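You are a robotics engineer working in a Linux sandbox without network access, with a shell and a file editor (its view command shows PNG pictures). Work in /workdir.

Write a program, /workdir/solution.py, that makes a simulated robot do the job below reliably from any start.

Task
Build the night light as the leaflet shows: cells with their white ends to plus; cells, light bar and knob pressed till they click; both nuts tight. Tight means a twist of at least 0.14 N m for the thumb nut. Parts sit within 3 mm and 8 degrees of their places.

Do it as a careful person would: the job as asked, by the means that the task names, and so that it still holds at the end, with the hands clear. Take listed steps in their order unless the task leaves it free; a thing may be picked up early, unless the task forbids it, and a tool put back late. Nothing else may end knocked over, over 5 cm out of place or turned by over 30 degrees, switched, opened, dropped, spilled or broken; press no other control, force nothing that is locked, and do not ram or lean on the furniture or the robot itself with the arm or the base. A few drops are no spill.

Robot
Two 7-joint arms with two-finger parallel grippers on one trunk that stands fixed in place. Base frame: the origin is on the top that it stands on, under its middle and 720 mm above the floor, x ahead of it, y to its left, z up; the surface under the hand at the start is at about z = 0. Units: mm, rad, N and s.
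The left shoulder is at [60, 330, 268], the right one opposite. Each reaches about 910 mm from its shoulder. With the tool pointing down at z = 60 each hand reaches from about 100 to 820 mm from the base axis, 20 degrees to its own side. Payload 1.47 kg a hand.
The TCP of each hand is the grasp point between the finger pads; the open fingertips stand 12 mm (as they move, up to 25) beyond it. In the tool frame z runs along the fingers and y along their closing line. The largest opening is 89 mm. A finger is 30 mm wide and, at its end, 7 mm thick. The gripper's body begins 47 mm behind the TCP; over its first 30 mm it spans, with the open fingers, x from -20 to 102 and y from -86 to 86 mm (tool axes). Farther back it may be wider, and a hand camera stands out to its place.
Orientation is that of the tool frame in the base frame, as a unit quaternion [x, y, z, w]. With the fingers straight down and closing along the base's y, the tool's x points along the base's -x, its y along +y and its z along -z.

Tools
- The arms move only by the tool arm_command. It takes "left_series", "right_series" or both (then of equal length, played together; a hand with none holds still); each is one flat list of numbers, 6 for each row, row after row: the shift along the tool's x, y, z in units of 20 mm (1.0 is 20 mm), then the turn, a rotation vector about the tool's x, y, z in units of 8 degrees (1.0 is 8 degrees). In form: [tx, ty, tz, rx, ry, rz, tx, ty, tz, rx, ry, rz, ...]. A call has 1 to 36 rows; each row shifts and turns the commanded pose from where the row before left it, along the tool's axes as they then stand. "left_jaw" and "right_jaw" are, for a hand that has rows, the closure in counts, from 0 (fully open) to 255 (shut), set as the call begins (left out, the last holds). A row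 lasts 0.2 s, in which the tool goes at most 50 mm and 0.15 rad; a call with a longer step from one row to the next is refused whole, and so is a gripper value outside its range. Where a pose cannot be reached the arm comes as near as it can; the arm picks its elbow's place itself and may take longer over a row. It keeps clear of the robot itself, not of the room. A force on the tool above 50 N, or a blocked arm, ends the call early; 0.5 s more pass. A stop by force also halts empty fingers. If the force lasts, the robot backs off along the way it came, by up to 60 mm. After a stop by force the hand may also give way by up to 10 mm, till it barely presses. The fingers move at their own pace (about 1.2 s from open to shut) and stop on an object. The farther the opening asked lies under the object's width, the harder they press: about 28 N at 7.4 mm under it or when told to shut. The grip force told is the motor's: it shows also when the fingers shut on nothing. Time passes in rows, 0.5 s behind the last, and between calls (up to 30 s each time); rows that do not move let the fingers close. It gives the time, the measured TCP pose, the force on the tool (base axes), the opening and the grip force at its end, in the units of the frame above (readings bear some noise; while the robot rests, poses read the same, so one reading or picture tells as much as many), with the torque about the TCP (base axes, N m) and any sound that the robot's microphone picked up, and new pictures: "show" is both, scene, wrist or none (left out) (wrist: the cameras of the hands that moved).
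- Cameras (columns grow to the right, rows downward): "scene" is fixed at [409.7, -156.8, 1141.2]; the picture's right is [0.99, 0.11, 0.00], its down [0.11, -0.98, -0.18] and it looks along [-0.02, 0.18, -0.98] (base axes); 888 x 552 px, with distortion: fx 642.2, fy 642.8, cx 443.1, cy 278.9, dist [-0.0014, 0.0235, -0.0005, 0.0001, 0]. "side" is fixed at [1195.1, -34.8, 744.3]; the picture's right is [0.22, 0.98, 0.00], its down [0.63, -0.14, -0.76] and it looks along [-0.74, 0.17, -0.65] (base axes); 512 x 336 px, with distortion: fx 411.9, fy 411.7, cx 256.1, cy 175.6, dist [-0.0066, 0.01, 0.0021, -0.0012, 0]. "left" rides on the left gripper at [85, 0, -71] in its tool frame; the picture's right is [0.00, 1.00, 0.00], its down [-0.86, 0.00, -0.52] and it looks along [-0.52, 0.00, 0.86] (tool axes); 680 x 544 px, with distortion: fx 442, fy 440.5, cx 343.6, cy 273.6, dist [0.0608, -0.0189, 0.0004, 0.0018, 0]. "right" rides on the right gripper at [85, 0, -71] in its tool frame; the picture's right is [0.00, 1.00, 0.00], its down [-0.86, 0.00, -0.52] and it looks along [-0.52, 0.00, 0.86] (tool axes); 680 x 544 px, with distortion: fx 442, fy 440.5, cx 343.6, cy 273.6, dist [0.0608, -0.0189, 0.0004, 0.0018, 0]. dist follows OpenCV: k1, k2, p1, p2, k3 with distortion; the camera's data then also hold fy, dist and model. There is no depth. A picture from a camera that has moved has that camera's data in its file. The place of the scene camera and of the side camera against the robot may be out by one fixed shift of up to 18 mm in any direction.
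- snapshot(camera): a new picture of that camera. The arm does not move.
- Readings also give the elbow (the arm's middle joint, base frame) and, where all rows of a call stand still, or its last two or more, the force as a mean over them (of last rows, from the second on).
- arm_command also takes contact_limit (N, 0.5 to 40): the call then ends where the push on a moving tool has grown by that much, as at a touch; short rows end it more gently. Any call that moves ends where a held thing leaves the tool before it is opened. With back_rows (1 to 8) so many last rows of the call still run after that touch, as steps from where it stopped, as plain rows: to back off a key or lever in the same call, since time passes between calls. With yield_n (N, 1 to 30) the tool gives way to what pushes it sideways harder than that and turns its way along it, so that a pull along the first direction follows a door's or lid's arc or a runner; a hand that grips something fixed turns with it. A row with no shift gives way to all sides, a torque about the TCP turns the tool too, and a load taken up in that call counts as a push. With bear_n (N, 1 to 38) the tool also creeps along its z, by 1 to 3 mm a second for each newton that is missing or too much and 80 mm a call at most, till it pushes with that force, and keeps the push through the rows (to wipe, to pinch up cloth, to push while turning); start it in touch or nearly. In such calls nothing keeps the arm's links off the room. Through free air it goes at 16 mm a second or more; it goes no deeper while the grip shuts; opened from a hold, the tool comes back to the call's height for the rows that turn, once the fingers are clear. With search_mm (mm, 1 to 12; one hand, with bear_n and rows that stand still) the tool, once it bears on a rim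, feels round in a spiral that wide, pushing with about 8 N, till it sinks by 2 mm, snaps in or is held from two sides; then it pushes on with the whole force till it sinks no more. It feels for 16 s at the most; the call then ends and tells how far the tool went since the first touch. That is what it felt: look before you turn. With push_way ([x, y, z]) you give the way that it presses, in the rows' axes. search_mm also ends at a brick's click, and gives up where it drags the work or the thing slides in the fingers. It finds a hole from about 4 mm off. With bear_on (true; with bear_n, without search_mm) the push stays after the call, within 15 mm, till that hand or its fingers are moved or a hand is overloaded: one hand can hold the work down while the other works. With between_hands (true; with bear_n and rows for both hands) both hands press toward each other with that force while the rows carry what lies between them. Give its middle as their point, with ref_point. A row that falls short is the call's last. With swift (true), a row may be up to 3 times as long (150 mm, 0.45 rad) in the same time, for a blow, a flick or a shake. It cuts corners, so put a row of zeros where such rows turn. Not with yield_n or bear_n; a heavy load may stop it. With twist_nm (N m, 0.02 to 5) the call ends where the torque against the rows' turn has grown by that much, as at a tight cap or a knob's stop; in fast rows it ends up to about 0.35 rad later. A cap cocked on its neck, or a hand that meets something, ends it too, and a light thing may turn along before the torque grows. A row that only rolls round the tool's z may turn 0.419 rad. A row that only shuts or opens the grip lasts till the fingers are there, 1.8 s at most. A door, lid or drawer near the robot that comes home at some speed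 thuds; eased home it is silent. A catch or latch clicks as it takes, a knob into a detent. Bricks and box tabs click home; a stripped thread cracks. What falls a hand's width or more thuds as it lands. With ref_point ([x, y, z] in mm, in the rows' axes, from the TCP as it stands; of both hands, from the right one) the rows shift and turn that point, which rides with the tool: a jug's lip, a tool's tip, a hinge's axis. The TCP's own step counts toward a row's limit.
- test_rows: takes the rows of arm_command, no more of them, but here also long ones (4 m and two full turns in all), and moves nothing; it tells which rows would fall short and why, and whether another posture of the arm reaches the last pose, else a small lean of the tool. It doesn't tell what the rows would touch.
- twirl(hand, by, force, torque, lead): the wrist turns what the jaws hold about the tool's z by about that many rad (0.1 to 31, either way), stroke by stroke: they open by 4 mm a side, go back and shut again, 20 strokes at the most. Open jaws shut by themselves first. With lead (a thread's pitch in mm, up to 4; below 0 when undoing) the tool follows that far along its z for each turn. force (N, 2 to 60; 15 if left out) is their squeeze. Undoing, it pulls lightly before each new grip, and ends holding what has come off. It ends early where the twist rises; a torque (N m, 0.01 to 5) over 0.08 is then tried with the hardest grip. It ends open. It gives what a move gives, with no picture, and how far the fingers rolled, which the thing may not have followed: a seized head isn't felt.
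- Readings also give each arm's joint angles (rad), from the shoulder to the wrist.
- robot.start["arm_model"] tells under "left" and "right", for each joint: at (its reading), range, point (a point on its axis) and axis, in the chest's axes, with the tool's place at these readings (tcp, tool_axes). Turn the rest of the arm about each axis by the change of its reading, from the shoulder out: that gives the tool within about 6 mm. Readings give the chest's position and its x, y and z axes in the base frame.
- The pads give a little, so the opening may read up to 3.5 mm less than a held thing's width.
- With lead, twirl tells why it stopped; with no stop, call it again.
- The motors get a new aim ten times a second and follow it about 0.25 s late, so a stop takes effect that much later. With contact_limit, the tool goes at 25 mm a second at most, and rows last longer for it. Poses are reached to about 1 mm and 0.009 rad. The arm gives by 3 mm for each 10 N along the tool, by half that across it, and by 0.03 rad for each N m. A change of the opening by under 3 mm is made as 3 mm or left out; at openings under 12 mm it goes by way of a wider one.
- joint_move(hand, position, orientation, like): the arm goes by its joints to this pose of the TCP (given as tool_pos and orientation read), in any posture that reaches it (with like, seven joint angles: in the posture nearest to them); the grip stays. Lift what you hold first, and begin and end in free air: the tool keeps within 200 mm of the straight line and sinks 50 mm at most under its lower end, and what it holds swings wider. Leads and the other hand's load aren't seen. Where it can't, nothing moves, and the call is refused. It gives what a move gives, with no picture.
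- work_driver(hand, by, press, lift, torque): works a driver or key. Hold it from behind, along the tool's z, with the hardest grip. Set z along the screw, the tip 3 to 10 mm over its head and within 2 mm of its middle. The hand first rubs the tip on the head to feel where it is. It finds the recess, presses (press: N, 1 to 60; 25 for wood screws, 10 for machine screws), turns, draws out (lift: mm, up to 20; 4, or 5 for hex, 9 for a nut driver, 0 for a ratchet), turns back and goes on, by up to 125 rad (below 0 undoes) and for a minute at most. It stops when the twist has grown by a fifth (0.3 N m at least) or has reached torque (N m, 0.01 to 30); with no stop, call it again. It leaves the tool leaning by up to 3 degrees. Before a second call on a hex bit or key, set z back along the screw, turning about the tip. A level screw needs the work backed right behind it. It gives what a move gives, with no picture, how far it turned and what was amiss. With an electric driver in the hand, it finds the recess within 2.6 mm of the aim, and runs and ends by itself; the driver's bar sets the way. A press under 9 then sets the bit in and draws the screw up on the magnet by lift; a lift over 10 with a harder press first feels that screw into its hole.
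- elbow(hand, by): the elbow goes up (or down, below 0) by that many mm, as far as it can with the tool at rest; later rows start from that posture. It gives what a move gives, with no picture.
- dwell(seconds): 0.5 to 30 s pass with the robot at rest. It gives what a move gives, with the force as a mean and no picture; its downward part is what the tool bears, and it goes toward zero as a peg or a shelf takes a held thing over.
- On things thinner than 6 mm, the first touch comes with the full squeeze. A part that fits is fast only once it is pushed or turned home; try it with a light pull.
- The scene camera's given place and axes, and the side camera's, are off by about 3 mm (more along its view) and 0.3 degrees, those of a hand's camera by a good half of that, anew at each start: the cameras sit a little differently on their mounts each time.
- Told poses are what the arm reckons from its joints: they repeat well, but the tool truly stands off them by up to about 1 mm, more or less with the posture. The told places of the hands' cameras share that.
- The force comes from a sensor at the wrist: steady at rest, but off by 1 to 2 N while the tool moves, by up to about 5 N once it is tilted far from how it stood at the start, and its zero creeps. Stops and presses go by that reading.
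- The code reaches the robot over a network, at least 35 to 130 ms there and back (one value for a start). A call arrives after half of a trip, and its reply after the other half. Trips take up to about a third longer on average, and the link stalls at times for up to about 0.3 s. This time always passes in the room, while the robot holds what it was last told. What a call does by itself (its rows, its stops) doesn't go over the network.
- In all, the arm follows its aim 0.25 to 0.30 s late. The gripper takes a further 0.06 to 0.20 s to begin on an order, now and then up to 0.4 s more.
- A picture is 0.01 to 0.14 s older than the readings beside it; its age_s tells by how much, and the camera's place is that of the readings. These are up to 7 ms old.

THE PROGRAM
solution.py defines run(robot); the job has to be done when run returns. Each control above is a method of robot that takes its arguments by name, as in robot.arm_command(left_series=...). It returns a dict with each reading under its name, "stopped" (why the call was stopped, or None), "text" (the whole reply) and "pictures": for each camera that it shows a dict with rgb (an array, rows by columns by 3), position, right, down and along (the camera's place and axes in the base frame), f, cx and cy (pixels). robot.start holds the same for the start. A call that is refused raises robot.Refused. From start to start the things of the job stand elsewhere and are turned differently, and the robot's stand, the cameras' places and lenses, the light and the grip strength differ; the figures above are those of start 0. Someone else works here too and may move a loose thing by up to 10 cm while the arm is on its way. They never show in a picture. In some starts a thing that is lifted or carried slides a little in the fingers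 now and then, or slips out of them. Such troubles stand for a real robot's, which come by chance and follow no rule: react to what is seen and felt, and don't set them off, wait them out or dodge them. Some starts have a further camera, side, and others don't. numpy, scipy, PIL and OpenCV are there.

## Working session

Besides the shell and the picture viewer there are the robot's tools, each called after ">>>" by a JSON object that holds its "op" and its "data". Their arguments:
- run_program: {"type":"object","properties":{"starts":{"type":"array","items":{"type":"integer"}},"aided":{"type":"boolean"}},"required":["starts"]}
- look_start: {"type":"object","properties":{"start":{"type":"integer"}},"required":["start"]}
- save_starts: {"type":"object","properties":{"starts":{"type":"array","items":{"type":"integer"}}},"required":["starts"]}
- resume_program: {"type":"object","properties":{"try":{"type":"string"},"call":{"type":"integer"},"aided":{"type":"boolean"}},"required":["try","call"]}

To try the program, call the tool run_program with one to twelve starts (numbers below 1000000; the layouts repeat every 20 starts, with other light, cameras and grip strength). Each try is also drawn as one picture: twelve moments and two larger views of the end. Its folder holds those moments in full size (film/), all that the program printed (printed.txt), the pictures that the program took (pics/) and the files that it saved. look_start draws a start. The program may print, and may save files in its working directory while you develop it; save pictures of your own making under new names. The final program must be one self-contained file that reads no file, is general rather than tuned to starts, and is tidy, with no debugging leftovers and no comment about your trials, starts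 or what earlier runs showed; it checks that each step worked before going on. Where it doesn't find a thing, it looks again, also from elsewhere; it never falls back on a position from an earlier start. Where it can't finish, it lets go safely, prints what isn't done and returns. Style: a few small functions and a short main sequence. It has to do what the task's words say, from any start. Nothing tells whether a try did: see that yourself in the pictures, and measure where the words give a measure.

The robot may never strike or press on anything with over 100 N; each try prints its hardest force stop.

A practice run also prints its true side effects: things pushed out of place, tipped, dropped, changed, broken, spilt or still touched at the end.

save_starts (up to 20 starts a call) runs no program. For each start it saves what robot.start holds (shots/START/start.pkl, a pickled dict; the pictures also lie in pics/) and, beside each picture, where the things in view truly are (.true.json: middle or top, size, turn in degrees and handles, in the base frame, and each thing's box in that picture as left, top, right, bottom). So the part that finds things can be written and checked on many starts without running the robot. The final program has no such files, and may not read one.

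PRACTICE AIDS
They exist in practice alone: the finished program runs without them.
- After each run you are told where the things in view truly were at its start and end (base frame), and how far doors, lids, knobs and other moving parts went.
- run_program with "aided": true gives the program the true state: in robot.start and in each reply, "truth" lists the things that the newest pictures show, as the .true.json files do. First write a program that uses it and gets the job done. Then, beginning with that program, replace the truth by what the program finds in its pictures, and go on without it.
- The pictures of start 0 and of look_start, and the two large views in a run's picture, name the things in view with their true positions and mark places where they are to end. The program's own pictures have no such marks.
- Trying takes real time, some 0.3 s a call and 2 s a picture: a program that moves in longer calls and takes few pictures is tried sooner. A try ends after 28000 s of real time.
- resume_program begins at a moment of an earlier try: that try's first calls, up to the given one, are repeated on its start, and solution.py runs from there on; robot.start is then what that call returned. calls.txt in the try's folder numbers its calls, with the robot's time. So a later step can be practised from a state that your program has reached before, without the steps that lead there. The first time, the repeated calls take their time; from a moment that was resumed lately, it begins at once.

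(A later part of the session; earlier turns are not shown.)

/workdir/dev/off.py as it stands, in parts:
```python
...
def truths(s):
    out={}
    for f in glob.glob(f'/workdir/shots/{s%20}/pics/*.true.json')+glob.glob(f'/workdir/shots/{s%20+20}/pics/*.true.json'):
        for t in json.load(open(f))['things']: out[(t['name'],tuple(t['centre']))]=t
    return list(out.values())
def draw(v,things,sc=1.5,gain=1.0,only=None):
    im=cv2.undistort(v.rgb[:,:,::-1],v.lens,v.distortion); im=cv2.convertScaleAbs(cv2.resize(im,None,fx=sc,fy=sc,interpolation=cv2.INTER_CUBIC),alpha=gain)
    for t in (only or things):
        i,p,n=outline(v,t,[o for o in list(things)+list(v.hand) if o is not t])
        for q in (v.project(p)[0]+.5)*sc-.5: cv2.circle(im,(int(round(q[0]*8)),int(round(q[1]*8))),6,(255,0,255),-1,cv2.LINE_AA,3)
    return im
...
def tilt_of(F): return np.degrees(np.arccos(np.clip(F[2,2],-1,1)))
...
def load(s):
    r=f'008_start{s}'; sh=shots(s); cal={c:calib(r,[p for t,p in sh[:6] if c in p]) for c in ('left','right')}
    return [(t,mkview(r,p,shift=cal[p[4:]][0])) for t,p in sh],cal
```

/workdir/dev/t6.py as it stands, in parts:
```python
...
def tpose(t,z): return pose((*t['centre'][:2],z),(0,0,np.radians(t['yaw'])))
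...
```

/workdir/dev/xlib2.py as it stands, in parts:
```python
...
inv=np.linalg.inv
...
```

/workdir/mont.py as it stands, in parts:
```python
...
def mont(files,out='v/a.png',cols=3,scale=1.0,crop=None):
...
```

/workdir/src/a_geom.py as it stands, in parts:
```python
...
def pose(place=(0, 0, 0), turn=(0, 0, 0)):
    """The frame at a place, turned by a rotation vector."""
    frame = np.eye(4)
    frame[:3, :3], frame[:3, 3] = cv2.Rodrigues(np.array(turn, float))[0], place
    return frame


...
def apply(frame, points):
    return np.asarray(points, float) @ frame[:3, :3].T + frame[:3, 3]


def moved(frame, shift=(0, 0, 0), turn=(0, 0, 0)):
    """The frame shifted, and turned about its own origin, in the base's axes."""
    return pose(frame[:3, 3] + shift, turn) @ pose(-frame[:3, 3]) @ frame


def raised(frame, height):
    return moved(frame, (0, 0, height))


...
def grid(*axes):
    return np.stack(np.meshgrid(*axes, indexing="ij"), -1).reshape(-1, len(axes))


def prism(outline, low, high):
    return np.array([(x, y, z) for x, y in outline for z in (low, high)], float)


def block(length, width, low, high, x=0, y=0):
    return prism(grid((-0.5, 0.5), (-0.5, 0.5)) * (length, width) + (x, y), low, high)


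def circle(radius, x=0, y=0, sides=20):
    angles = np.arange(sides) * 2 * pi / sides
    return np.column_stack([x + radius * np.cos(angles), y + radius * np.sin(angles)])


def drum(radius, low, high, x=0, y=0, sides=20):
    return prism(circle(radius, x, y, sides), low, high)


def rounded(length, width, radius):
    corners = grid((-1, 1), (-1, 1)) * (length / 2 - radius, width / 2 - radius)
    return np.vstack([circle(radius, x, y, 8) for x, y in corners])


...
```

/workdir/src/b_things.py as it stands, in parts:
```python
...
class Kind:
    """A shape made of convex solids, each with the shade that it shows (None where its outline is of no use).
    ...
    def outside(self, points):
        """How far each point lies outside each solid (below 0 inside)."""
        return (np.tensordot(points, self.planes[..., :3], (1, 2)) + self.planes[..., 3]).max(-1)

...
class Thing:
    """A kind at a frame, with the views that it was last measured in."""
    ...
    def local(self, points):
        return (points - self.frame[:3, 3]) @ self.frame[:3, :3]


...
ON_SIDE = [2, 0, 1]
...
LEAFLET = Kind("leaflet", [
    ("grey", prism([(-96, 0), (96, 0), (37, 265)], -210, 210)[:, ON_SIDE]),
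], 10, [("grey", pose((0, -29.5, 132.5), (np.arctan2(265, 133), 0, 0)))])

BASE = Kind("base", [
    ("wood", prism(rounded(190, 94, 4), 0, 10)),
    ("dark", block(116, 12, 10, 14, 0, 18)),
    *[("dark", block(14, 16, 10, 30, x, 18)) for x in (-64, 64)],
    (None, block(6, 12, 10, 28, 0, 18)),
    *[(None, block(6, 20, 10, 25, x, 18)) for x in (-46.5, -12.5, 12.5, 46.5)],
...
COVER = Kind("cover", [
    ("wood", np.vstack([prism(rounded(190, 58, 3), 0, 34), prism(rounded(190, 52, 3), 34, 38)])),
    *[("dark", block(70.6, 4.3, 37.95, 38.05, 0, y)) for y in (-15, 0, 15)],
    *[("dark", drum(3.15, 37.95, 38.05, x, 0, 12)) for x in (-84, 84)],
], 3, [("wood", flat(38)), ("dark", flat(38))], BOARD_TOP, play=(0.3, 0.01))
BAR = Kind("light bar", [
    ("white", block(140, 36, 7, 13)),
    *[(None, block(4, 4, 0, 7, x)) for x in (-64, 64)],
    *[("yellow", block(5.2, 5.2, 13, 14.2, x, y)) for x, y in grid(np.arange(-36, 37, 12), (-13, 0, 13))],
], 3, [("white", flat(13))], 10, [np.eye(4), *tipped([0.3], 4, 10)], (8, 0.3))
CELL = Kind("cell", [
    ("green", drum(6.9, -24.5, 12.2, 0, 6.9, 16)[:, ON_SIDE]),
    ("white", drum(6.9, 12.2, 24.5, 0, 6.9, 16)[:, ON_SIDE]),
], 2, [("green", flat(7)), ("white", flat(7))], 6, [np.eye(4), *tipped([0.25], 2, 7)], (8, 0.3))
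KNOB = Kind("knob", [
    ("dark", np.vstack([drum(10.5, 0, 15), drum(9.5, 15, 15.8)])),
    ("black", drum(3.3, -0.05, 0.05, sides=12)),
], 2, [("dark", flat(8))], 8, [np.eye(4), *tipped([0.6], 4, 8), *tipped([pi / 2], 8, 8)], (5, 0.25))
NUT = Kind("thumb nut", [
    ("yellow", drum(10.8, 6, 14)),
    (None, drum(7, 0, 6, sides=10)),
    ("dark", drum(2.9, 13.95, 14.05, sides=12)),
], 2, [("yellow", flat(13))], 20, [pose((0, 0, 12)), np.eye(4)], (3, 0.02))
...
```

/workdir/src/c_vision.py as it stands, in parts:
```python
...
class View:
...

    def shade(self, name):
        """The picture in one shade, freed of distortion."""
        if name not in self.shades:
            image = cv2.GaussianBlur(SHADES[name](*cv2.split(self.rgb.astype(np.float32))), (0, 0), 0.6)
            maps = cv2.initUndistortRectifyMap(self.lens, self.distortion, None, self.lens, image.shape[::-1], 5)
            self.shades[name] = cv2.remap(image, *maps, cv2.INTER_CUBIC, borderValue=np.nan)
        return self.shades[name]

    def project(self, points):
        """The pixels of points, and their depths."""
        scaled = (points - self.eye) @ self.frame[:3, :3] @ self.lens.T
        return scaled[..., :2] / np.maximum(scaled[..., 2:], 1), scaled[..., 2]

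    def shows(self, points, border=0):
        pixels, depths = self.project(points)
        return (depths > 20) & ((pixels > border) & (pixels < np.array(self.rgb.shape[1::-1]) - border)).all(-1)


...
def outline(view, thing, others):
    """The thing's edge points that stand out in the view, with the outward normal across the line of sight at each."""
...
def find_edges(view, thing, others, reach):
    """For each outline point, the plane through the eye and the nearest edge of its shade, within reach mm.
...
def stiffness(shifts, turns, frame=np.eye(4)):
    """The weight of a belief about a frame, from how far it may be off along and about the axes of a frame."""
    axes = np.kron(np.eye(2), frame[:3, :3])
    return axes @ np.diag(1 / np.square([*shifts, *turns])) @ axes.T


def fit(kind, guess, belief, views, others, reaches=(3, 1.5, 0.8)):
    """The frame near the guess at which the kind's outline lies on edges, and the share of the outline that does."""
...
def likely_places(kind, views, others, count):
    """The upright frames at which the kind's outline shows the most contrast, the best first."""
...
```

```bash
cd /workdir; cat >> src/c_vision.py <<'E'


def settle(kind, guesses, views, others, reaches):
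    """The best fit from these guesses, as a thing, and its support. The first guess is trusted a little more."""
    belief = stiffness((20, 20, kind.play[0]), (kind.play[1], kind.play[1], 0.3))
    fits = [fit(kind, guess, belief, views, others, reaches) for guess in guesses]
    frame, support = fits[np.argmax([support + 0.03 * (n == 0) for n, (_, support) in enumerate(fits)])]
    return Thing(kind, frame, views), support


def search(kind, views, others):
    """The thing of this kind that the views show best, and its support."""
    found, boards = [], [other for other in others if other.kind is BOARD]
    for place in likely_places(kind, views, others, 5):
        on_board = any(BOARD.outside(board.local(place[None, :3, 3]))[0, 0] < 1 for board in boards)
        guesses = [raised(place, BOARD_TOP * on_board) @ rest for rest in kind.rests]
        found.append(settle(kind, guesses, views, others, (2 * kind.step, kind.step, 2, 1)))
    return max(found, key=lambda pair: pair[1])


def align(views, board, others):
    """Shifts each view so that all agree on where the board is."""
    belief = stiffness((3, 3, 0.01), (1e-4, 1e-4, 0.003))
    seen = [fit(BOARD, board.frame, belief, [view], others, (8, 5, 3, 2))[0] for view in views]
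    board.frame = moved(board.frame, np.mean([frame - board.frame for frame in seen], 0)[:3, 3])
    for view, frame in zip(views, seen):
        view.move(board.frame @ inv(frame))
E
python - <<'E'
s=open('/workdir/src/c_vision.py').read()
s=s.replace('''    def shade(self, name):''','''    def move(self, correction):
        self.frame, self.hand = correction @ self.frame, [Thing(part.kind, correction @ part.frame) for part in self.hand]
        self.eye = self.frame[:3, 3]

    def shade(self, name):''')
open('/workdir/src/c_vision.py','w').write(s)
E
cat > dev/t1.py <<'E'
from off import *
import pickle
NAMES={'board':'board','leaflet':'leaflet','base':'light base','cover':'cover','light bar':'bar','cell':'cell','knob':'knob','thumb nut':'nut'}
def survey(s,quiet=False):
    al,cal=load(s); views=[al[i][1] for i in (0,1,3,4)]; T=truths(s)
    things=[Thing(STAND,np.eye(4))]; out=[]
    for kind in (BOARD,LEAFLET,BASE,COVER,*PANELS,BAR,NUT,NUT,CELL,CELL,KNOB):
        th,sc=search(kind,views,things)
        if kind is BOARD: align(views,th,things)
        things.append(th); F=th.frame
        c=[t for t in T if NAMES.get(kind.name,kind.name) in t['name']]
        t=min(c,key=lambda t:norm(t['centre']-th.middle)) if c else None
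        out.append(f'{kind.name[:5]} {sc:.2f}'+(f" ({' '.join(f'{x:.0f}' for x in th.middle-t['centre'])})" if t else '')+(f" t{tilt_of(F):.0f}/{t['tilt']}" if kind in (BAR,KNOB) else ''))
    print(s,' | '.join(out),flush=True)
    return al,views,things
if __name__=='__main__':
  for s in map(int,sys.argv[1:]):
    al,views,things=survey(s)
    pickle.dump([(t.kind.name,t.frame) for t in things],open(f'/workdir/dev/surv{s}.pkl','wb'))
    mont([draw(v,things[1:],1.35) for v in views],cols=2)
E
python dev/t1.py 45 46 48 50 51 & python dev/t1.py 41 54 55 57 ; wait; python dev/t1.py 42
```

```text
41 board 0.49 (0 1 -1) | leafl 0.17 (-111 -185 -1) | base 0.56 (-0 1 -0) | cover 0.67 (-0 1 -0) | fores 0.71 (-1 1 -0) | mount 0.60 (-1 -1 -0) | sun p 0.78 (0 0 -0) | light 0.59 (1 1 -0) t1/1 | thumb 0.66 (1 1 1) | thumb 0.57 (1 1 1) | cell 0.72 (0 0 -0) | cell 0.70 (-0 1 -0) | knob 0.43 (-79 95 -6) t35/0
45 board 0.44 (-1 0 -1) | leafl 0.40 (0 1 -0) | base 0.61 (-1 1 -0) | cover 0.66 (-1 1 -0) | fores 0.70 (-0 1 -0) | mount 0.53 (-1 1 -0) | sun p 0.77 (-0 1 0) | light 0.67 (-1 0 -2) t25/26 | thumb 0.63 (-1 -0 0) | thumb 0.59 (-1 -0 1) | cell 0.82 (-1 -0 -2) | cell 0.71 (-1 0 -1) | knob 0.73 (-2 0 1) t88/90
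54 board 0.42 (0 1 -1) | leafl 0.58 (0 1 -0) | base 0.58 (0 0 -0) | cover 0.67 (-0 0 -0) | fores 0.63 (0 1 -0) | mount 0.75 (0 1 -0) | sun p 0.52 (-2 -1 -0) | light 0.65 (0 1 0) t23/24 | thumb 0.69 (-1 1 1) | thumb 0.68 (-1 1 -0) | cell 0.76 (-0 0 -1) | cell 0.66 (-1 1 -2) | knob 0.68 (-0 1 -2) t91/90
46 board 0.47 (1 -2 -1) | leafl 0.43 (2 -1 -0) | base 0.56 (1 -1 -0) | cover 0.65 (1 -1 -0) | fores 0.62 (1 0 -0) | mount 0.26 (-1 -8 -0) | sun p 0.72 (2 -2 -0) | light 0.70 (1 -2 -1) t0/0 | thumb 0.60 (1 -2 0) | thumb 0.56 (0 -2 1) | cell 0.73 (2 -2 -2) | cell 0.68 (1 -2 -0) | knob 0.84 (0 -2 -1) t2/0
55 board 0.47 (-1 -0 -1) | leafl 0.39 (5 -6 -1) | base 0.60 (-1 -0 -0) | cover 0.72 (-1 0 -0) | fores 0.65 (-1 1 -0) | mount 0.76 (-2 -0 -0) | sun p 0.44 (-3 -0 -0) | light 0.73 (-1 -1 2) t22/22 | thumb 0.67 (-1 -1 0) | thumb 0.65 (-1 -1 -1) | cell 0.76 (-1 -2 -2) | cell 0.70 (-1 -1 -1) | knob 0.71 (-1 -1 -2) t36/39
48 board 0.42 (-0 3 -1) | leafl 0.46 (1 2 -1) | base 0.49 (-1 1 -0) | cover 0.56 (-0 1 -0) | fores 0.70 (-1 3 -0) | mount 0.32 (-2 -6 -1) | sun p 0.71 (-0 -0 0) | light 0.64 (-1 1 6) t2/0 | thumb 0.60 (-0 2 1) | thumb 0.51 (-0 3 1) | cell 0.75 (-0 2 1) | cell 0.62 (0 3 0) | knob 0.55 (1 -0 1) t38/90
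57 board 0.50 (0 1 -1) | leafl 0.40 (8 -10 -1) | base 0.60 (0 0 -0) | cover 0.73 (1 1 0) | fores 0.64 (0 1 -0) | mount 0.76 (-0 0 -0) | sun p 0.66 (-1 -0 -0) | light 0.50 (-0 1 1) t4/4 | thumb 0.72 (-0 1 1) | thumb 0.67 (-0 1 0) | cell 0.80 (-0 -0 -1) | cell 0.54 (0 0 1) | knob 0.54 (-76 -154 -6) t80/0
50 board 0.32 (0 0 -1) | leafl 0.37 (6 -6 -0) | base 0.56 (0 1 -0) | cover 0.46 (-0 0 -0) | fores 0.59 (1 0 -0) | mount 0.84 (1 -0 -0) | sun p 0.76 (-0 -1 0) | light 0.44 (0 -1 1) t8/9 | thumb 0.64 (-0 -0 1) | thumb 0.54 (-0 -0 1) | cell 0.81 (1 -1 -1) | cell 0.76 (18 -5 -1) | knob 0.48 (-135 -209 -7) t87/0
51 board 0.47 (1 0 -1) | leafl 0.49 (6 2 -1) | base 0.59 (1 1 -0) | cover 0.69 (1 0 -0) | fores 0.82 (0 1 -0) | mount 0.29 (-1 -7 -1) | sun p 0.72 (1 -0 -0) | light 0.50 (2 0 2) t3/4 | thumb 0.61 (1 -0 1) | thumb 0.55 (1 -0 1) | cell 0.73 (1 -1 -0) | cell 0.66 (1 -0 1) | knob 0.81 (1 -0 -1) t1/0
42 board 0.16 (2 0 -0) | leafl 0.24 (5 -4 -0) | base 0.47 (1 -0 0) | cover 0.48 (0 0 -0) | fores 0.57 (1 1 -0) | mount 0.71 (1 0 -0) | sun p 0.48 (1 1 -0) | light 0.61 (-1 -0 2) t14/13 | thumb 0.70 (0 1 2) | thumb 0.55 (0 1 2) | cell 0.74 (-1 2 -1) | cell 0.57 (0 2 4) | knob 0.46 (1 -0 -3) t10/33
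```

View /workdir/v/a.png

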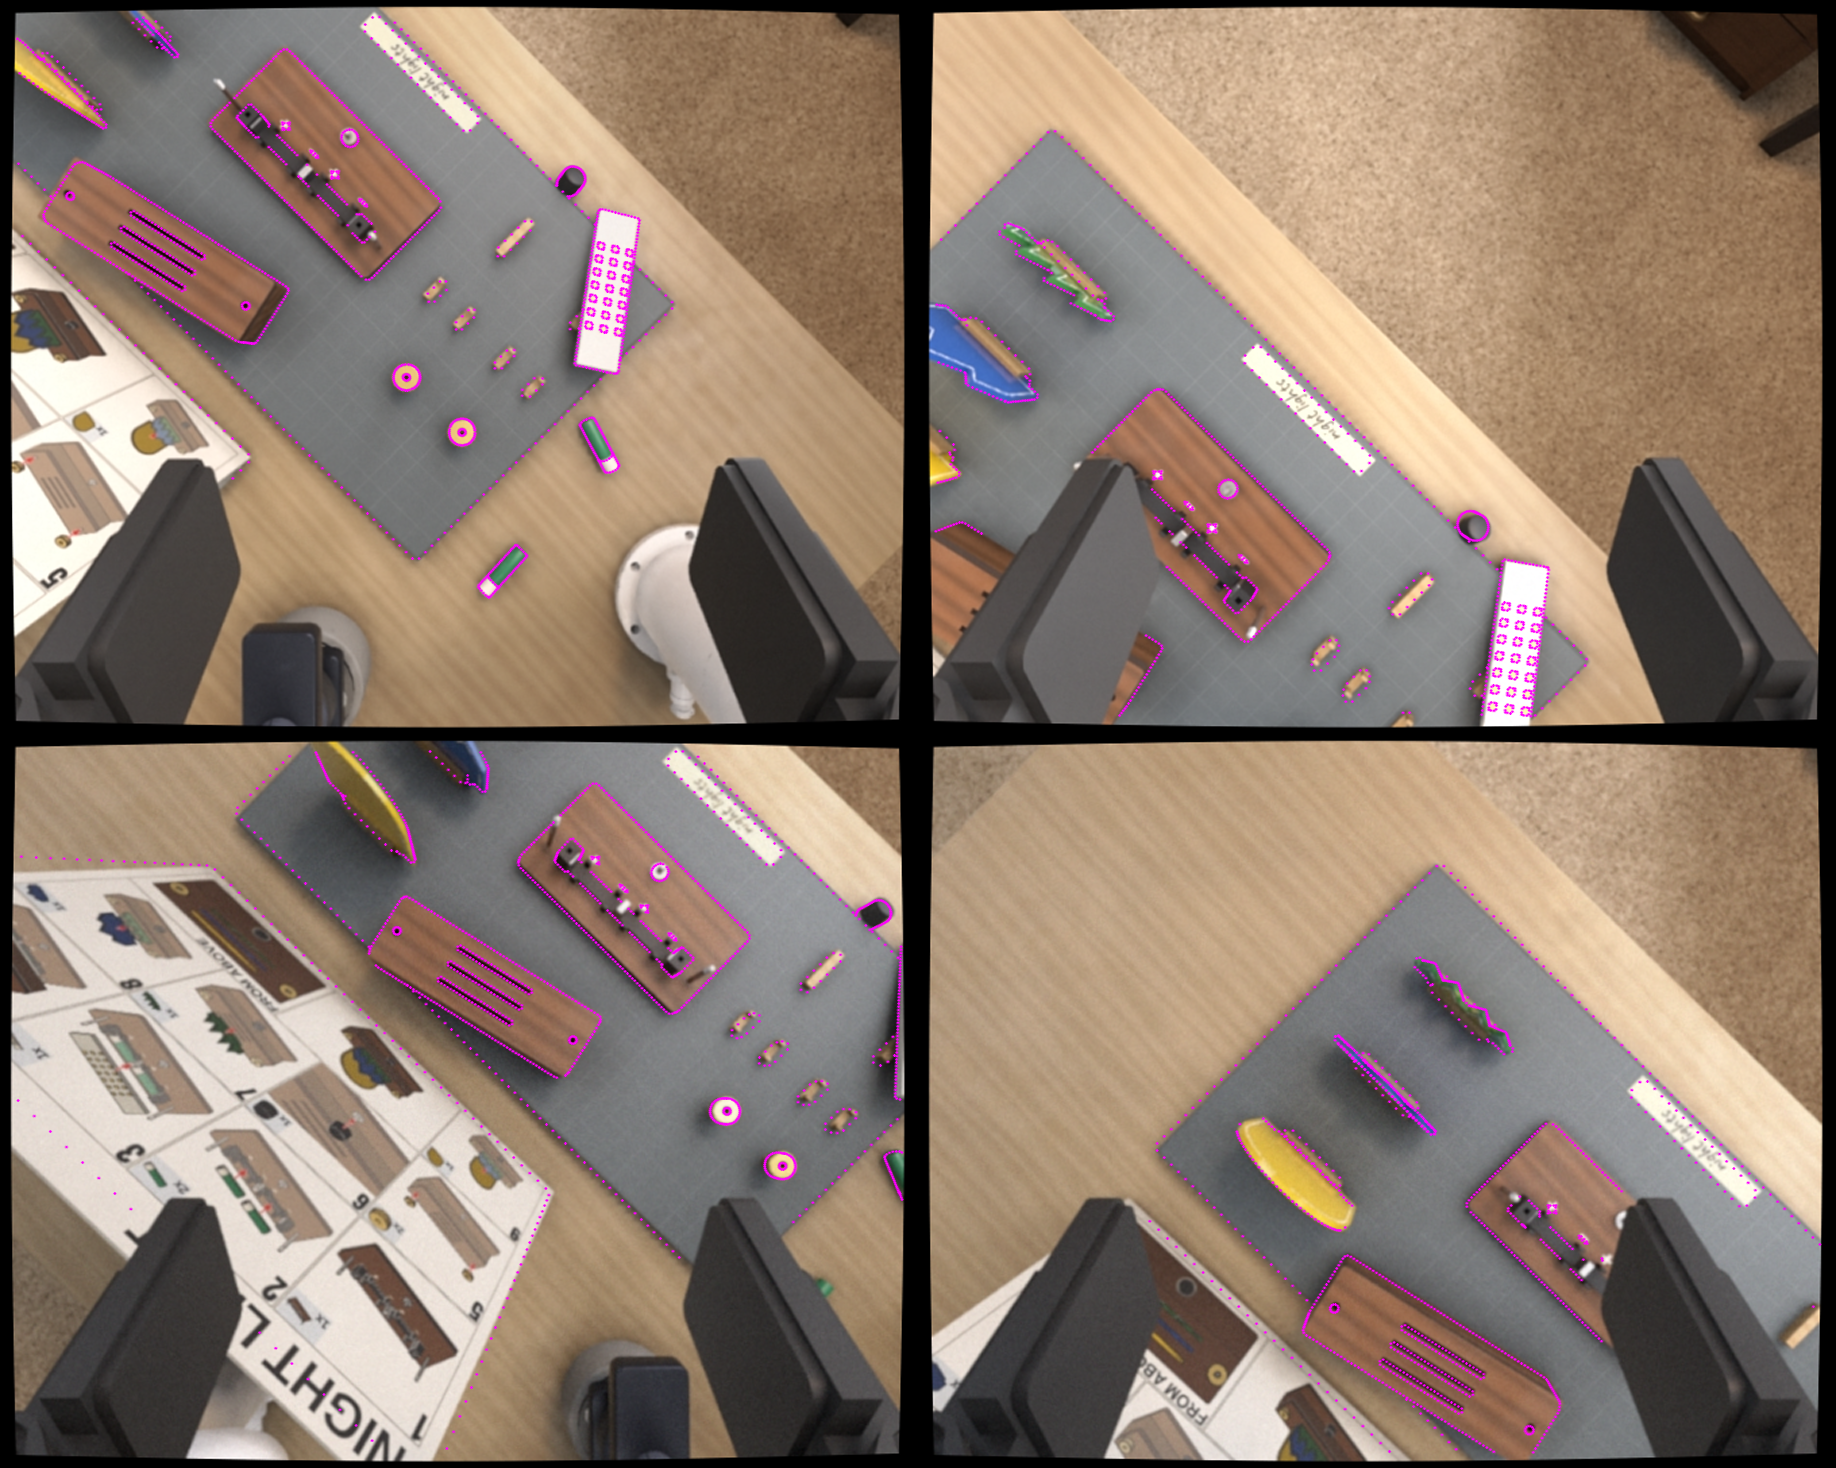

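```bash
cd /workdir; cat > dev/pf.py <<'E'
"""fit of model sizes"""
from off import *
import pickle
from t6 import tpose
KINDS={k.name:k for k in (STAND,BOARD,LEAFLET,BASE,COVER,*PANELS,BAR,NUT,CELL,KNOB)}
def scene(s): return [Thing(KINDS[n],F) for n,F in pickle.load(open(f'/workdir/dev/surv{s}.pkl','rb'))]
def tune(build,p,cases,keys,d=0.5,iters=4,reach=1.2,sig=None):
    """cases: [frame, belief, views, others]"""
    p=dict(p)
    def refit(K,reaches):
        for c in cases: c[0],sc=fit(K,c[0],c[1],c[2],c[3],reaches); yield sc
    def cost(p):
        K=build(p); tot=0;n=0
        for F,B,vs,oth in cases:
            e=np.vstack([find_edges(v,Thing(K,F),[*oth,*v.hand],reach) for v in vs]); P=apply(F,e[:,:3]); N=e[:,3:6]
            m=(P*N).sum(1)+e[:,6]; J=np.hstack([N,np.cross(P-F[:3,3],N)]); no=np.hypot(.6*e[:,8],.2)*(sig or 1)
            for _ in range(2):
                w=e[:,7]/(1+(m/no)**2)/(3*no)**2; m=m-J@np.linalg.solve(J.T*w@J+B,J.T@(w*m))
            tot+=(e[:,7]*np.log1p((m/no)**2)+(1-e[:,7])*1.0).sum(); n+=len(e)
        return tot/n
    for it in range(iters):
        S=list(refit(build(p),(3*reach,2*reach,reach) if it==0 else (reach,reach))); print(it,np.percentile(S,[0,25,50,100]).round(2),round(cost(p),3),{k:round(float(p[k]),2) for k in keys},flush=True)
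        if it==iters-1: break
        for k in keys:
            a=np.array([-2,-1,0,1,2])*d*(1 if it<2 else .5); c=[cost({**p,k:p[k]+x}) for x in a]; q=np.polyfit(a,c,2); i=int(np.argmin(c))
            p[k]+=np.clip(-q[1]/2/q[0],a[max(i-1,0)],a[min(i+1,4)]) if q[0]>0 else a[i]
    return p
def crop(v,t,things,half=None,size=440,gain=1.0):
    px=v.project(apply(t.frame,t.kind.surface))[0]; c=(px.min(0)+px.max(0))/2; h=half or (px.max(0)-px.min(0)).max()/2*1.15+6; sc=size/2/h
    im=cv2.undistort(v.rgb[:,:,::-1],v.lens,v.distortion); M=np.array([[sc,0,size/2-sc*c[0]],[0,sc,size/2-sc*c[1]]]); im=cv2.convertScaleAbs(cv2.warpAffine(im,M,(size,size),flags=cv2.INTER_CUBIC),alpha=gain)
    i,p,n=outline(v,t,[o for o in list(things)+list(v.hand) if o is not t])
    for q in v.project(p)[0]@M[:,:2].T+M[:,2]: cv2.circle(im,(int(round(q[0]*8)),int(round(q[1]*8))),8,(255,0,255),-1,cv2.LINE_AA,3)
    return im
E
cat > dev/p1.py <<'E'
from pf import *
cases=[]
for s in (45,46,48,51,54):
    al,cal=load(s); sc=scene(s); t=[t for t in truths(s) if 'leaflet' in t['name']][0]
    for i in (0,3): cases.append([tpose(t,0),stiffness((2,2,.01),(1e-4,1e-4,.01)),[al[i][1]],[sc[0],sc[1]]])
b=lambda p:Kind('leaflet',[("grey", prism([(p['f'], 0), (96, 0), (p['t'], p['h'])], -p['w'], p['w'])[:, ON_SIDE])],6)
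p=tune(b,dict(f=-96,t=55,h=265,w=210),cases,['f','t','h','w'],d=2,reach=5,sig=2)
mont([draw(c[2][0],[Thing(b(p),c[0])],.9) for c in cases[:6]],cols=3)
E
python dev/p1.py
```

```text
0 [0.56 0.65 0.74 0.83] 0.288 {'f': -96.0, 't': 55.0, 'h': 265.0, 'w': 210.0}
1 [0.62 0.7  0.77 0.84] 0.242 {'f': -96.22, 't': 53.0, 'h': 269.0, 'w': 210.22}
2 [0.63 0.7  0.76 0.86] 0.233 {'f': -96.35, 't': 53.18, 'h': 269.06, 'w': 210.5}
3 [0.62 0.73 0.75 0.88] 0.226 {'f': -96.39, 't': 53.21, 'h': 268.69, 'w': 210.8}
```

View /workdir/v/a.png

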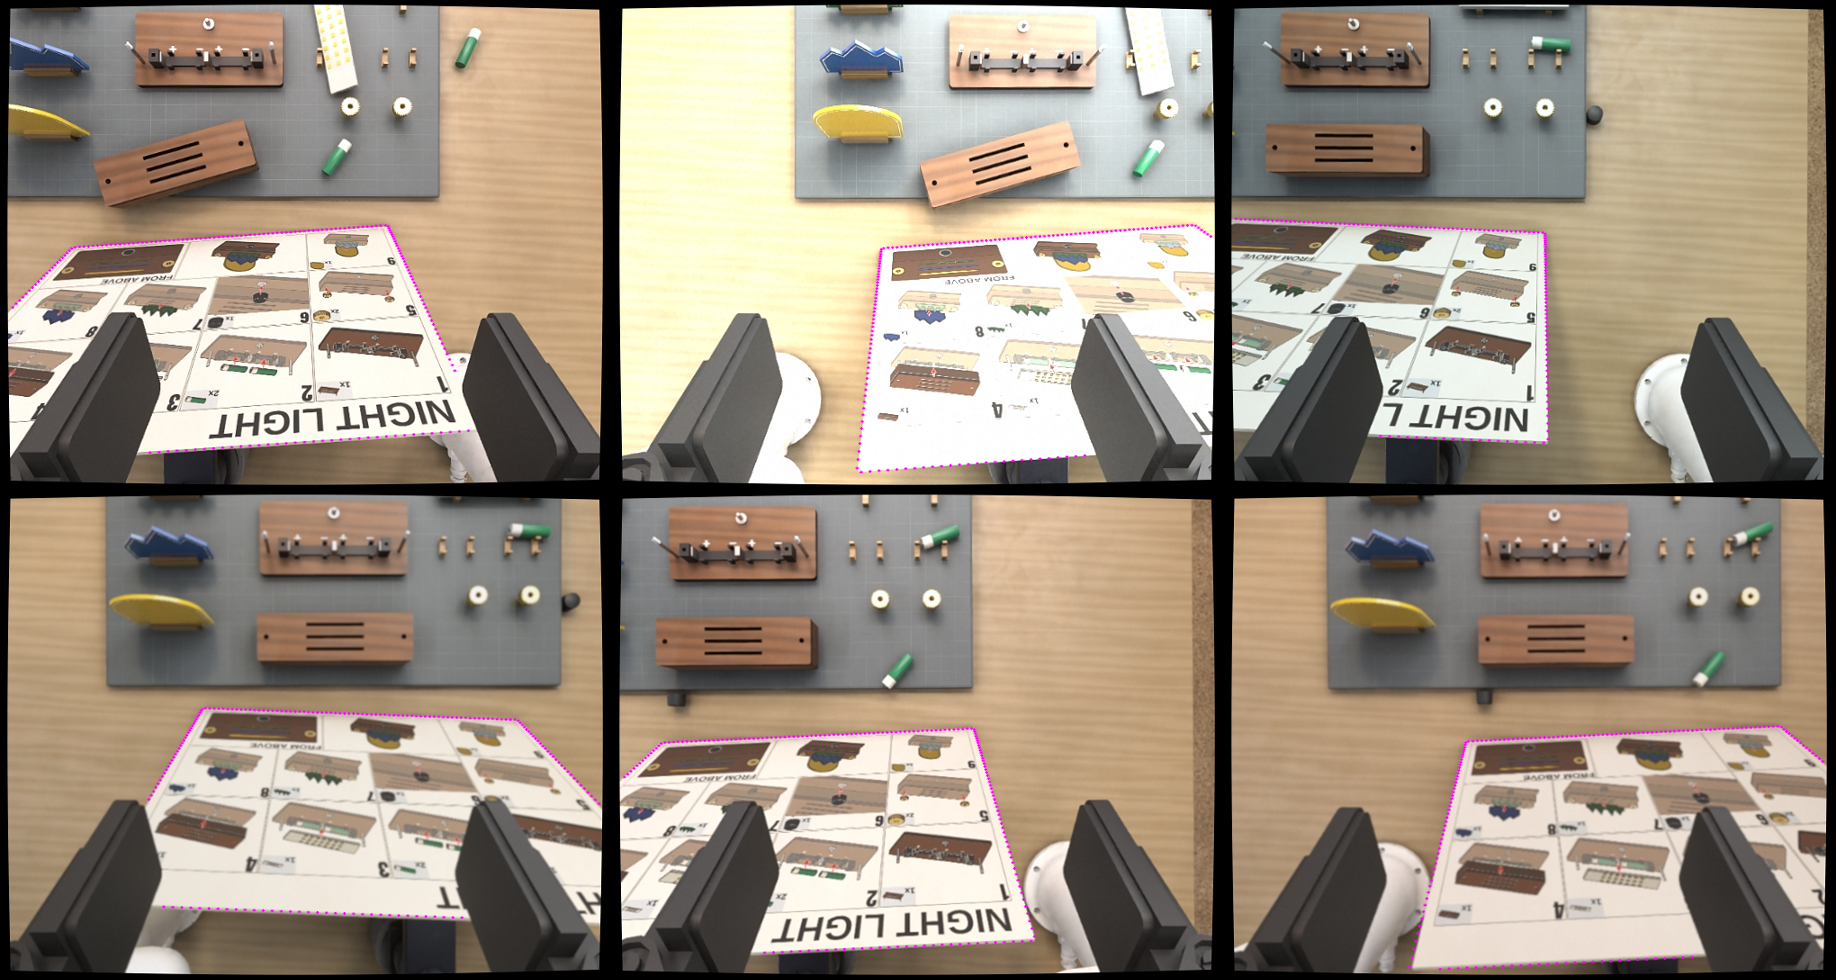

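```bash
cd /workdir; python - <<'E'
s=open('src/b_things.py').read()
s=s.replace('(37, 265)]','(53, 267)]').replace('pose((0, -29.5, 132.5), (np.arctan2(265, 133), 0, 0))','pose((0, -21.5, 133.5), (np.arctan2(267, 149), 0, 0))')
open('src/b_things.py','w').write(s)
E
cat > dev/p2.py <<'E'
from pf import *
what=sys.argv[1]
kind,tag={'base':(BASE,'light base'),'cover':(COVER,'cover'),'bar':(BAR,'light bar'),'cell':(CELL,'cell'),'nut':(NUT,'nut'),'knob':(KNOB,'knob')}[what]
cases=[]
for s in STARTS:
    al,cal=load(s); sc=scene(s)
    sc[2].frame=tpose([t for t in truths(s) if 'leaflet' in t['name']][0],0)
    for th in [t for t in sc if t.kind is kind]:
        vs=[v for t,v in al[6:] if v.shows(th.middle,40) and norm(v.eye-th.middle)<(300 if what in('base','cover','bar') else 260) and 'right' in v.name]
        oth=[t for t in sc if t is not th]
        if len(vs)<2: continue
        B=stiffness((20,20,3),(kind.play[1],kind.play[1],.3))
        F,sp=fit(kind,th.frame,B,vs,oth,(3,2,1,1))
        if sp>.4: cases.append([F,B,vs,oth])
print(len(cases),[len(c[2]) for c in cases])
if what=='base':
    p=dict(L=190,W=94,r=4,T=10,hw=12,hz=14,pl=14,pw=16,pz=30,px=64,hv=18,wr=7,wz=13,wv=-30,sl=8.7,sw=1.9,sv=1,sz=10.4)
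    b=lambda p:Kind('base',[("wood", prism(rounded(p['L'], p['W'], p['r']), 0, p['T'])),("dark", block(116, p['hw'], 10, p['hz'], 0, p['hv'])),
    *[("dark", block(p['pl'], p['pw'], 10, p['pz'], x*p['px'], p['hv'])) for x in (-1, 1)],(None, block(6, 12, 10, 28, 0, 18)),
    *[(None, block(6, 20, 10, 25, x, 18)) for x in (-46.5, -12.5, 12.5, 46.5)],*[(None, drum(2.5, 10, 58, x, 18, 8)) for x in (-84, 84)],
    ("white", drum(p['wr'], 10, p['wz'], 0, p['wv'])),(None, drum(3, 13, 22, 0, -30, 8)),
    *[("white", block(p['sl'], p['sw'], p['sz']-.1, p['sz'], x, p['sv'])) for x in (-46.5, -12.5, 12.5, 46.5)],
    *[("white", block(p['sw'], p['sl'], p['sz']-.1, p['sz'], x, p['sv'])) for x in (-12.5, 46.5)]],3)
if what=='cover':
    p=dict(L=190,W=58,r=3,cz=34,cw=52,sl=70.6,sw=4.3,sv=15,hr=3.15,hx=84,z0=0)
    b=lambda p:Kind('c',[("wood", np.vstack([prism(rounded(p['L'], p['W'], p['r']), p['z0'], p['cz']), prism(rounded(p['L'], p['cw'], p['r']), p['cz'], 38)])),
    *[("dark", block(p['sl'], p['sw'], 37.95, 38.05, 0, y*p['sv'])) for y in (-1, 0, 1)],*[("dark", drum(p['hr'], 37.95, 38.05, x*p['hx'], 0, 12)) for x in (-1, 1)]],3)
if what=='bar':
    p=dict(L=140,W=36,z0=7,s=5.2,lz=14.2,px=12,py=13)
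    b=lambda p:Kind('b',[("white", block(p['L'], p['W'], p['z0'], 13)),*[("yellow", block(p['s'], p['s'], 13, p['lz'], x*p['px'], y*p['py'])) for x, y in grid(np.arange(-3, 4), (-1, 0, 1))]],3)
if what=='cell':
    p=dict(r=6.9,r2=6.9,L=24.5,m=12.2)
    b=lambda p:Kind('c',[("green", drum(p['r'], -p['L'], p['m'], 0, 6.9, 16)[:, ON_SIDE]),("white", drum(p['r2'], p['m'], p['L'], 0, 6.9, 16)[:, ON_SIDE])],2)
if what=='nut':
    p=dict(r=10.8,z0=6,hr=2.9)
    b=lambda p:Kind('n',[("yellow", drum(p['r'], p['z0'], 14)),(None, drum(7, 0, 6, sides=10)),("dark", drum(p['hr'], 13.95, 14.05, sides=12))],2)
if what=='knob':
    p=dict(r=10.5,r1=10.5,z1=15,r2=9.5,z2=15.8)
    b=lambda p:Kind('k',[("dark", np.vstack([drum(p['r'], 0, .01),drum(p['r1'], p['z1']-.01, p['z1']), drum(p['r2'], p['z2']-.01, p['z2'])])),("black", drum(3.3, -0.05, 0.05, sides=12))],2)
p=tune(b,p,cases[:8] if what=='base' else cases,list(p),d=.4,reach=1,iters=4)
print('z',[round(float(c[0][2,3]),1) for c in cases]); print('tilt',[round(float(tilt_of(c[0]))) for c in cases])
K=b(p); ims=[]
for c in cases[:8]:
    t=Thing(K,c[0]); v=min(c[2],key=lambda v:norm(v.eye-t.middle)); ims.append(crop(v,t,c[3],gain=1.3,size=460))
mont(ims,out=f'v/{what}.png',cols=4)
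E
(python dev/p2.py cover; python dev/p2.py bar; python dev/p2.py cell; python dev/p2.py nut; python dev/p2.py knob) > v/o1.txt 2>&1 & timeout 570 python dev/p2.py base; wait; cat v/o1.txt
```

```text
10 [2, 2, 2, 2, 2, 5, 2, 2, 2, 4]
0 [0.6  0.62 0.69 0.76] 0.481 {'L': 190.0, 'W': 94.0, 'r': 4.0, 'T': 10.0, 'hw': 12.0, 'hz': 14.0, 'pl': 14.0, 'pw': 16.0, 'pz': 30.0, 'px': 64.0, 'hv': 18.0, 'wr': 7.0, 'wz': 13.0, 'wv': -30.0, 'sl': 8.7, 'sw': 1.9, 'sv': 1.0, 'sz': 10.4}
1 [0.56 0.64 0.73 0.79] 0.43 {'L': 189.87, 'W': 93.96, 'r': 4.47, 'T': 9.99, 'hw': 12.8, 'hz': 13.2, 'pl': 13.2, 'pw': 15.75, 'pz': 29.2, 'px': 63.85, 'hv': 18.0, 'wr': 6.93, 'wz': 13.8, 'wv': -29.96, 'sl': 8.87, 'sw': 2.05, 'sv': 0.98, 'sz': 10.26}
2 [0.56 0.65 0.72 0.8 ] 0.42 {'L': 189.83, 'W': 93.92, 'r': 4.33, 'T': 9.93, 'hw': 12.87, 'hz': 13.0, 'pl': 12.61, 'pw': 15.91, 'pz': 29.74, 'px': 63.84, 'hv': 18.0, 'wr': 6.81, 'wz': 14.09, 'wv': -29.95, 'sl': 8.86, 'sw': 2.06, 'sv': 0.98, 'sz': 10.12}
3 [0.56 0.64 0.73 0.8 ] 0.418 {'L': 189.86, 'W': 93.9, 'r': 4.12, 'T': 9.9, 'hw': 12.92, 'hz': 13.02, 'pl': 12.4, 'pw': 15.87, 'pz': 29.76, 'px': 63.88, 'hv': 17.97, 'wr': 6.81, 'wz': 14.09, 'wv': -29.95, 'sl': 8.86, 'sw': 2.04, 'sv': 0.98, 'sz': 10.06}
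z [10.2, 11.5, 10.1, 10.5, 10.7, 12.2, 10.1, 10.8, 10.2, 9.9]
tilt [0, 0, 0, 0, 0, 0, 0, 0, 0, 0]
5 [3, 3, 3, 2, 3]
0 [0.6  0.62 0.66 0.78] 0.458 {'L': 190.0, 'W': 58.0, 'r': 3.0, 'cz': 34.0, 'cw': 52.0, 'sl': 70.6, 'sw': 4.3, 'sv': 15.0, 'hr': 3.15, 'hx': 84.0, 'z0': 0.0}
1 [0.62 0.69 0.69 0.79] 0.421 {'L': 189.97, 'W': 58.28, 'r': 2.95, 'cz': 34.8, 'cw': 52.4, 'sl': 70.73, 'sw': 4.29, 'sv': 14.97, 'hr': 3.16, 'hx': 83.91, 'z0': 0.26}
2 [0.73 0.74 0.78 0.83] 0.344 {'L': 189.95, 'W': 58.91, 'r': 2.15, 'cz': 35.6, 'cw': 52.15, 'sl': 70.4, 'sw': 4.28, 'sv': 14.95, 'hr': 3.16, 'hx': 83.89, 'z0': 0.89}
3 [0.74 0.76 0.78 0.85] 0.323 {'L': 189.79, 'W': 59.0, 'r': 2.55, 'cz': 36.0, 'cw': 52.15, 'sl': 70.41, 'sw': 4.3, 'sv': 14.96, 'hr': 3.2, 'hx': 83.87, 'z0': 0.85}
z [10.2, 11.2, 12.1, 10.2, 10.4]
tilt [1, 2, 0, 1, 0]
8 [5, 3, 6, 5, 3, 4, 2, 5]
0 [0.57 0.59 0.61 0.7 ] 0.566 {'L': 140.0, 'W': 36.0, 'z0': 7.0, 's': 5.2, 'lz': 14.2, 'px': 12.0, 'py': 13.0}
1 [0.61 0.68 0.71 0.82] 0.442 {'L': 139.74, 'W': 35.85, 'z0': 6.7, 's': 4.4, 'lz': 15.0, 'px': 12.01, 'py': 13.01}
2 [0.6  0.68 0.72 0.82] 0.434 {'L': 139.67, 'W': 35.75, 'z0': 6.71, 's': 4.33, 'lz': 14.93, 'px': 12.0, 'py': 13.01}
3 [0.59 0.7  0.74 0.82] 0.433 {'L': 139.69, 'W': 35.74, 'z0': 6.65, 's': 4.33, 'lz': 14.82, 'px': 12.01, 'py': 13.0}
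z [14.5, 14.2, 13.8, 13.4, 11.9, 5.6, 13.4, 5.9]
tilt [1, 13, 26, 0, 8, 4, 26, 5]
10 [3, 2, 4, 5, 2, 3, 3, 2, 2, 2]
0 [0.57 0.71 0.77 0.88] 0.389 {'r': 6.9, 'r2': 6.9, 'L': 24.5, 'm': 12.2}
1 [0.6  0.73 0.77 0.88] 0.349 {'r': 6.83, 'r2': 6.94, 'L': 24.44, 'm': 12.18}
2 [0.59 0.75 0.78 0.9 ] 0.326 {'r': 6.79, 'r2': 6.97, 'L': 24.42, 'm': 12.16}
3 [0.59 0.76 0.81 0.89] 0.294 {'r': 6.78, 'r2': 7.13, 'L': 24.4, 'm': 12.24}
z [0.7, 1.0, 10.2, 9.9, 11.7, 9.7, 11.0, 10.4, 0.4, 11.2]
tilt [6, 9, 4, 5, 6, 2, 3, 6, 6, 2]
18 [6, 5, 4, 3, 5, 5, 3, 6, 3, 3, 4, 2, 3, 2, 3, 2, 6, 4]
0 [0.41 0.44 0.45 0.52] 0.751 {'r': 10.8, 'z0': 6.0, 'hr': 2.9}
1 [0.44 0.48 0.5  0.54] 0.72 {'r': 11.1, 'z0': 5.2, 'hr': 3.02}
2 [0.44 0.48 0.5  0.55] 0.713 {'r': 11.1, 'z0': 5.18, 'hr': 3.05}
3 [0.44 0.5  0.53 0.56] 0.7 {'r': 10.98, 'z0': 5.0, 'hr': 3.04}
z [21.8, 21.8, 22.3, 21.8, 22.2, 22.2, 21.0, 21.2, 21.3, 22.2, 23.0, 21.4, 21.5, 22.5, 21.2, 22.0, 22.0, 21.7]
tilt [1, 1, 1, 1, 1, 2, 1, 2, 0, 1, 1, 1, 1, 1, 1, 1, 1, 1]
3 [6, 3, 2]
0 [0.55 0.65 0.74 0.82] 0.535 {'r': 10.5, 'r1': 10.5, 'z1': 15.0, 'r2': 9.5, 'z2': 15.8}
1 [0.59 0.65 0.71 0.78] 0.506 {'r': 10.35, 'r1': 10.54, 'z1': 15.19, 'r2': 9.16, 'z2': 16.48}
2 [0.61 0.67 0.74 0.77] 0.491 {'r': 10.25, 'r1': 10.57, 'z1': 15.29, 'r2': 9.16, 'z2': 16.48}
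3 [0.63 0.64 0.65 0.79] 0.458 {'r': 10.16, 'r1': 10.62, 'z1': 15.45, 'r2': 9.36, 'z2': 16.33}
z [11.2, -0.9, -0.7]
tilt [89, 4, 4]
```

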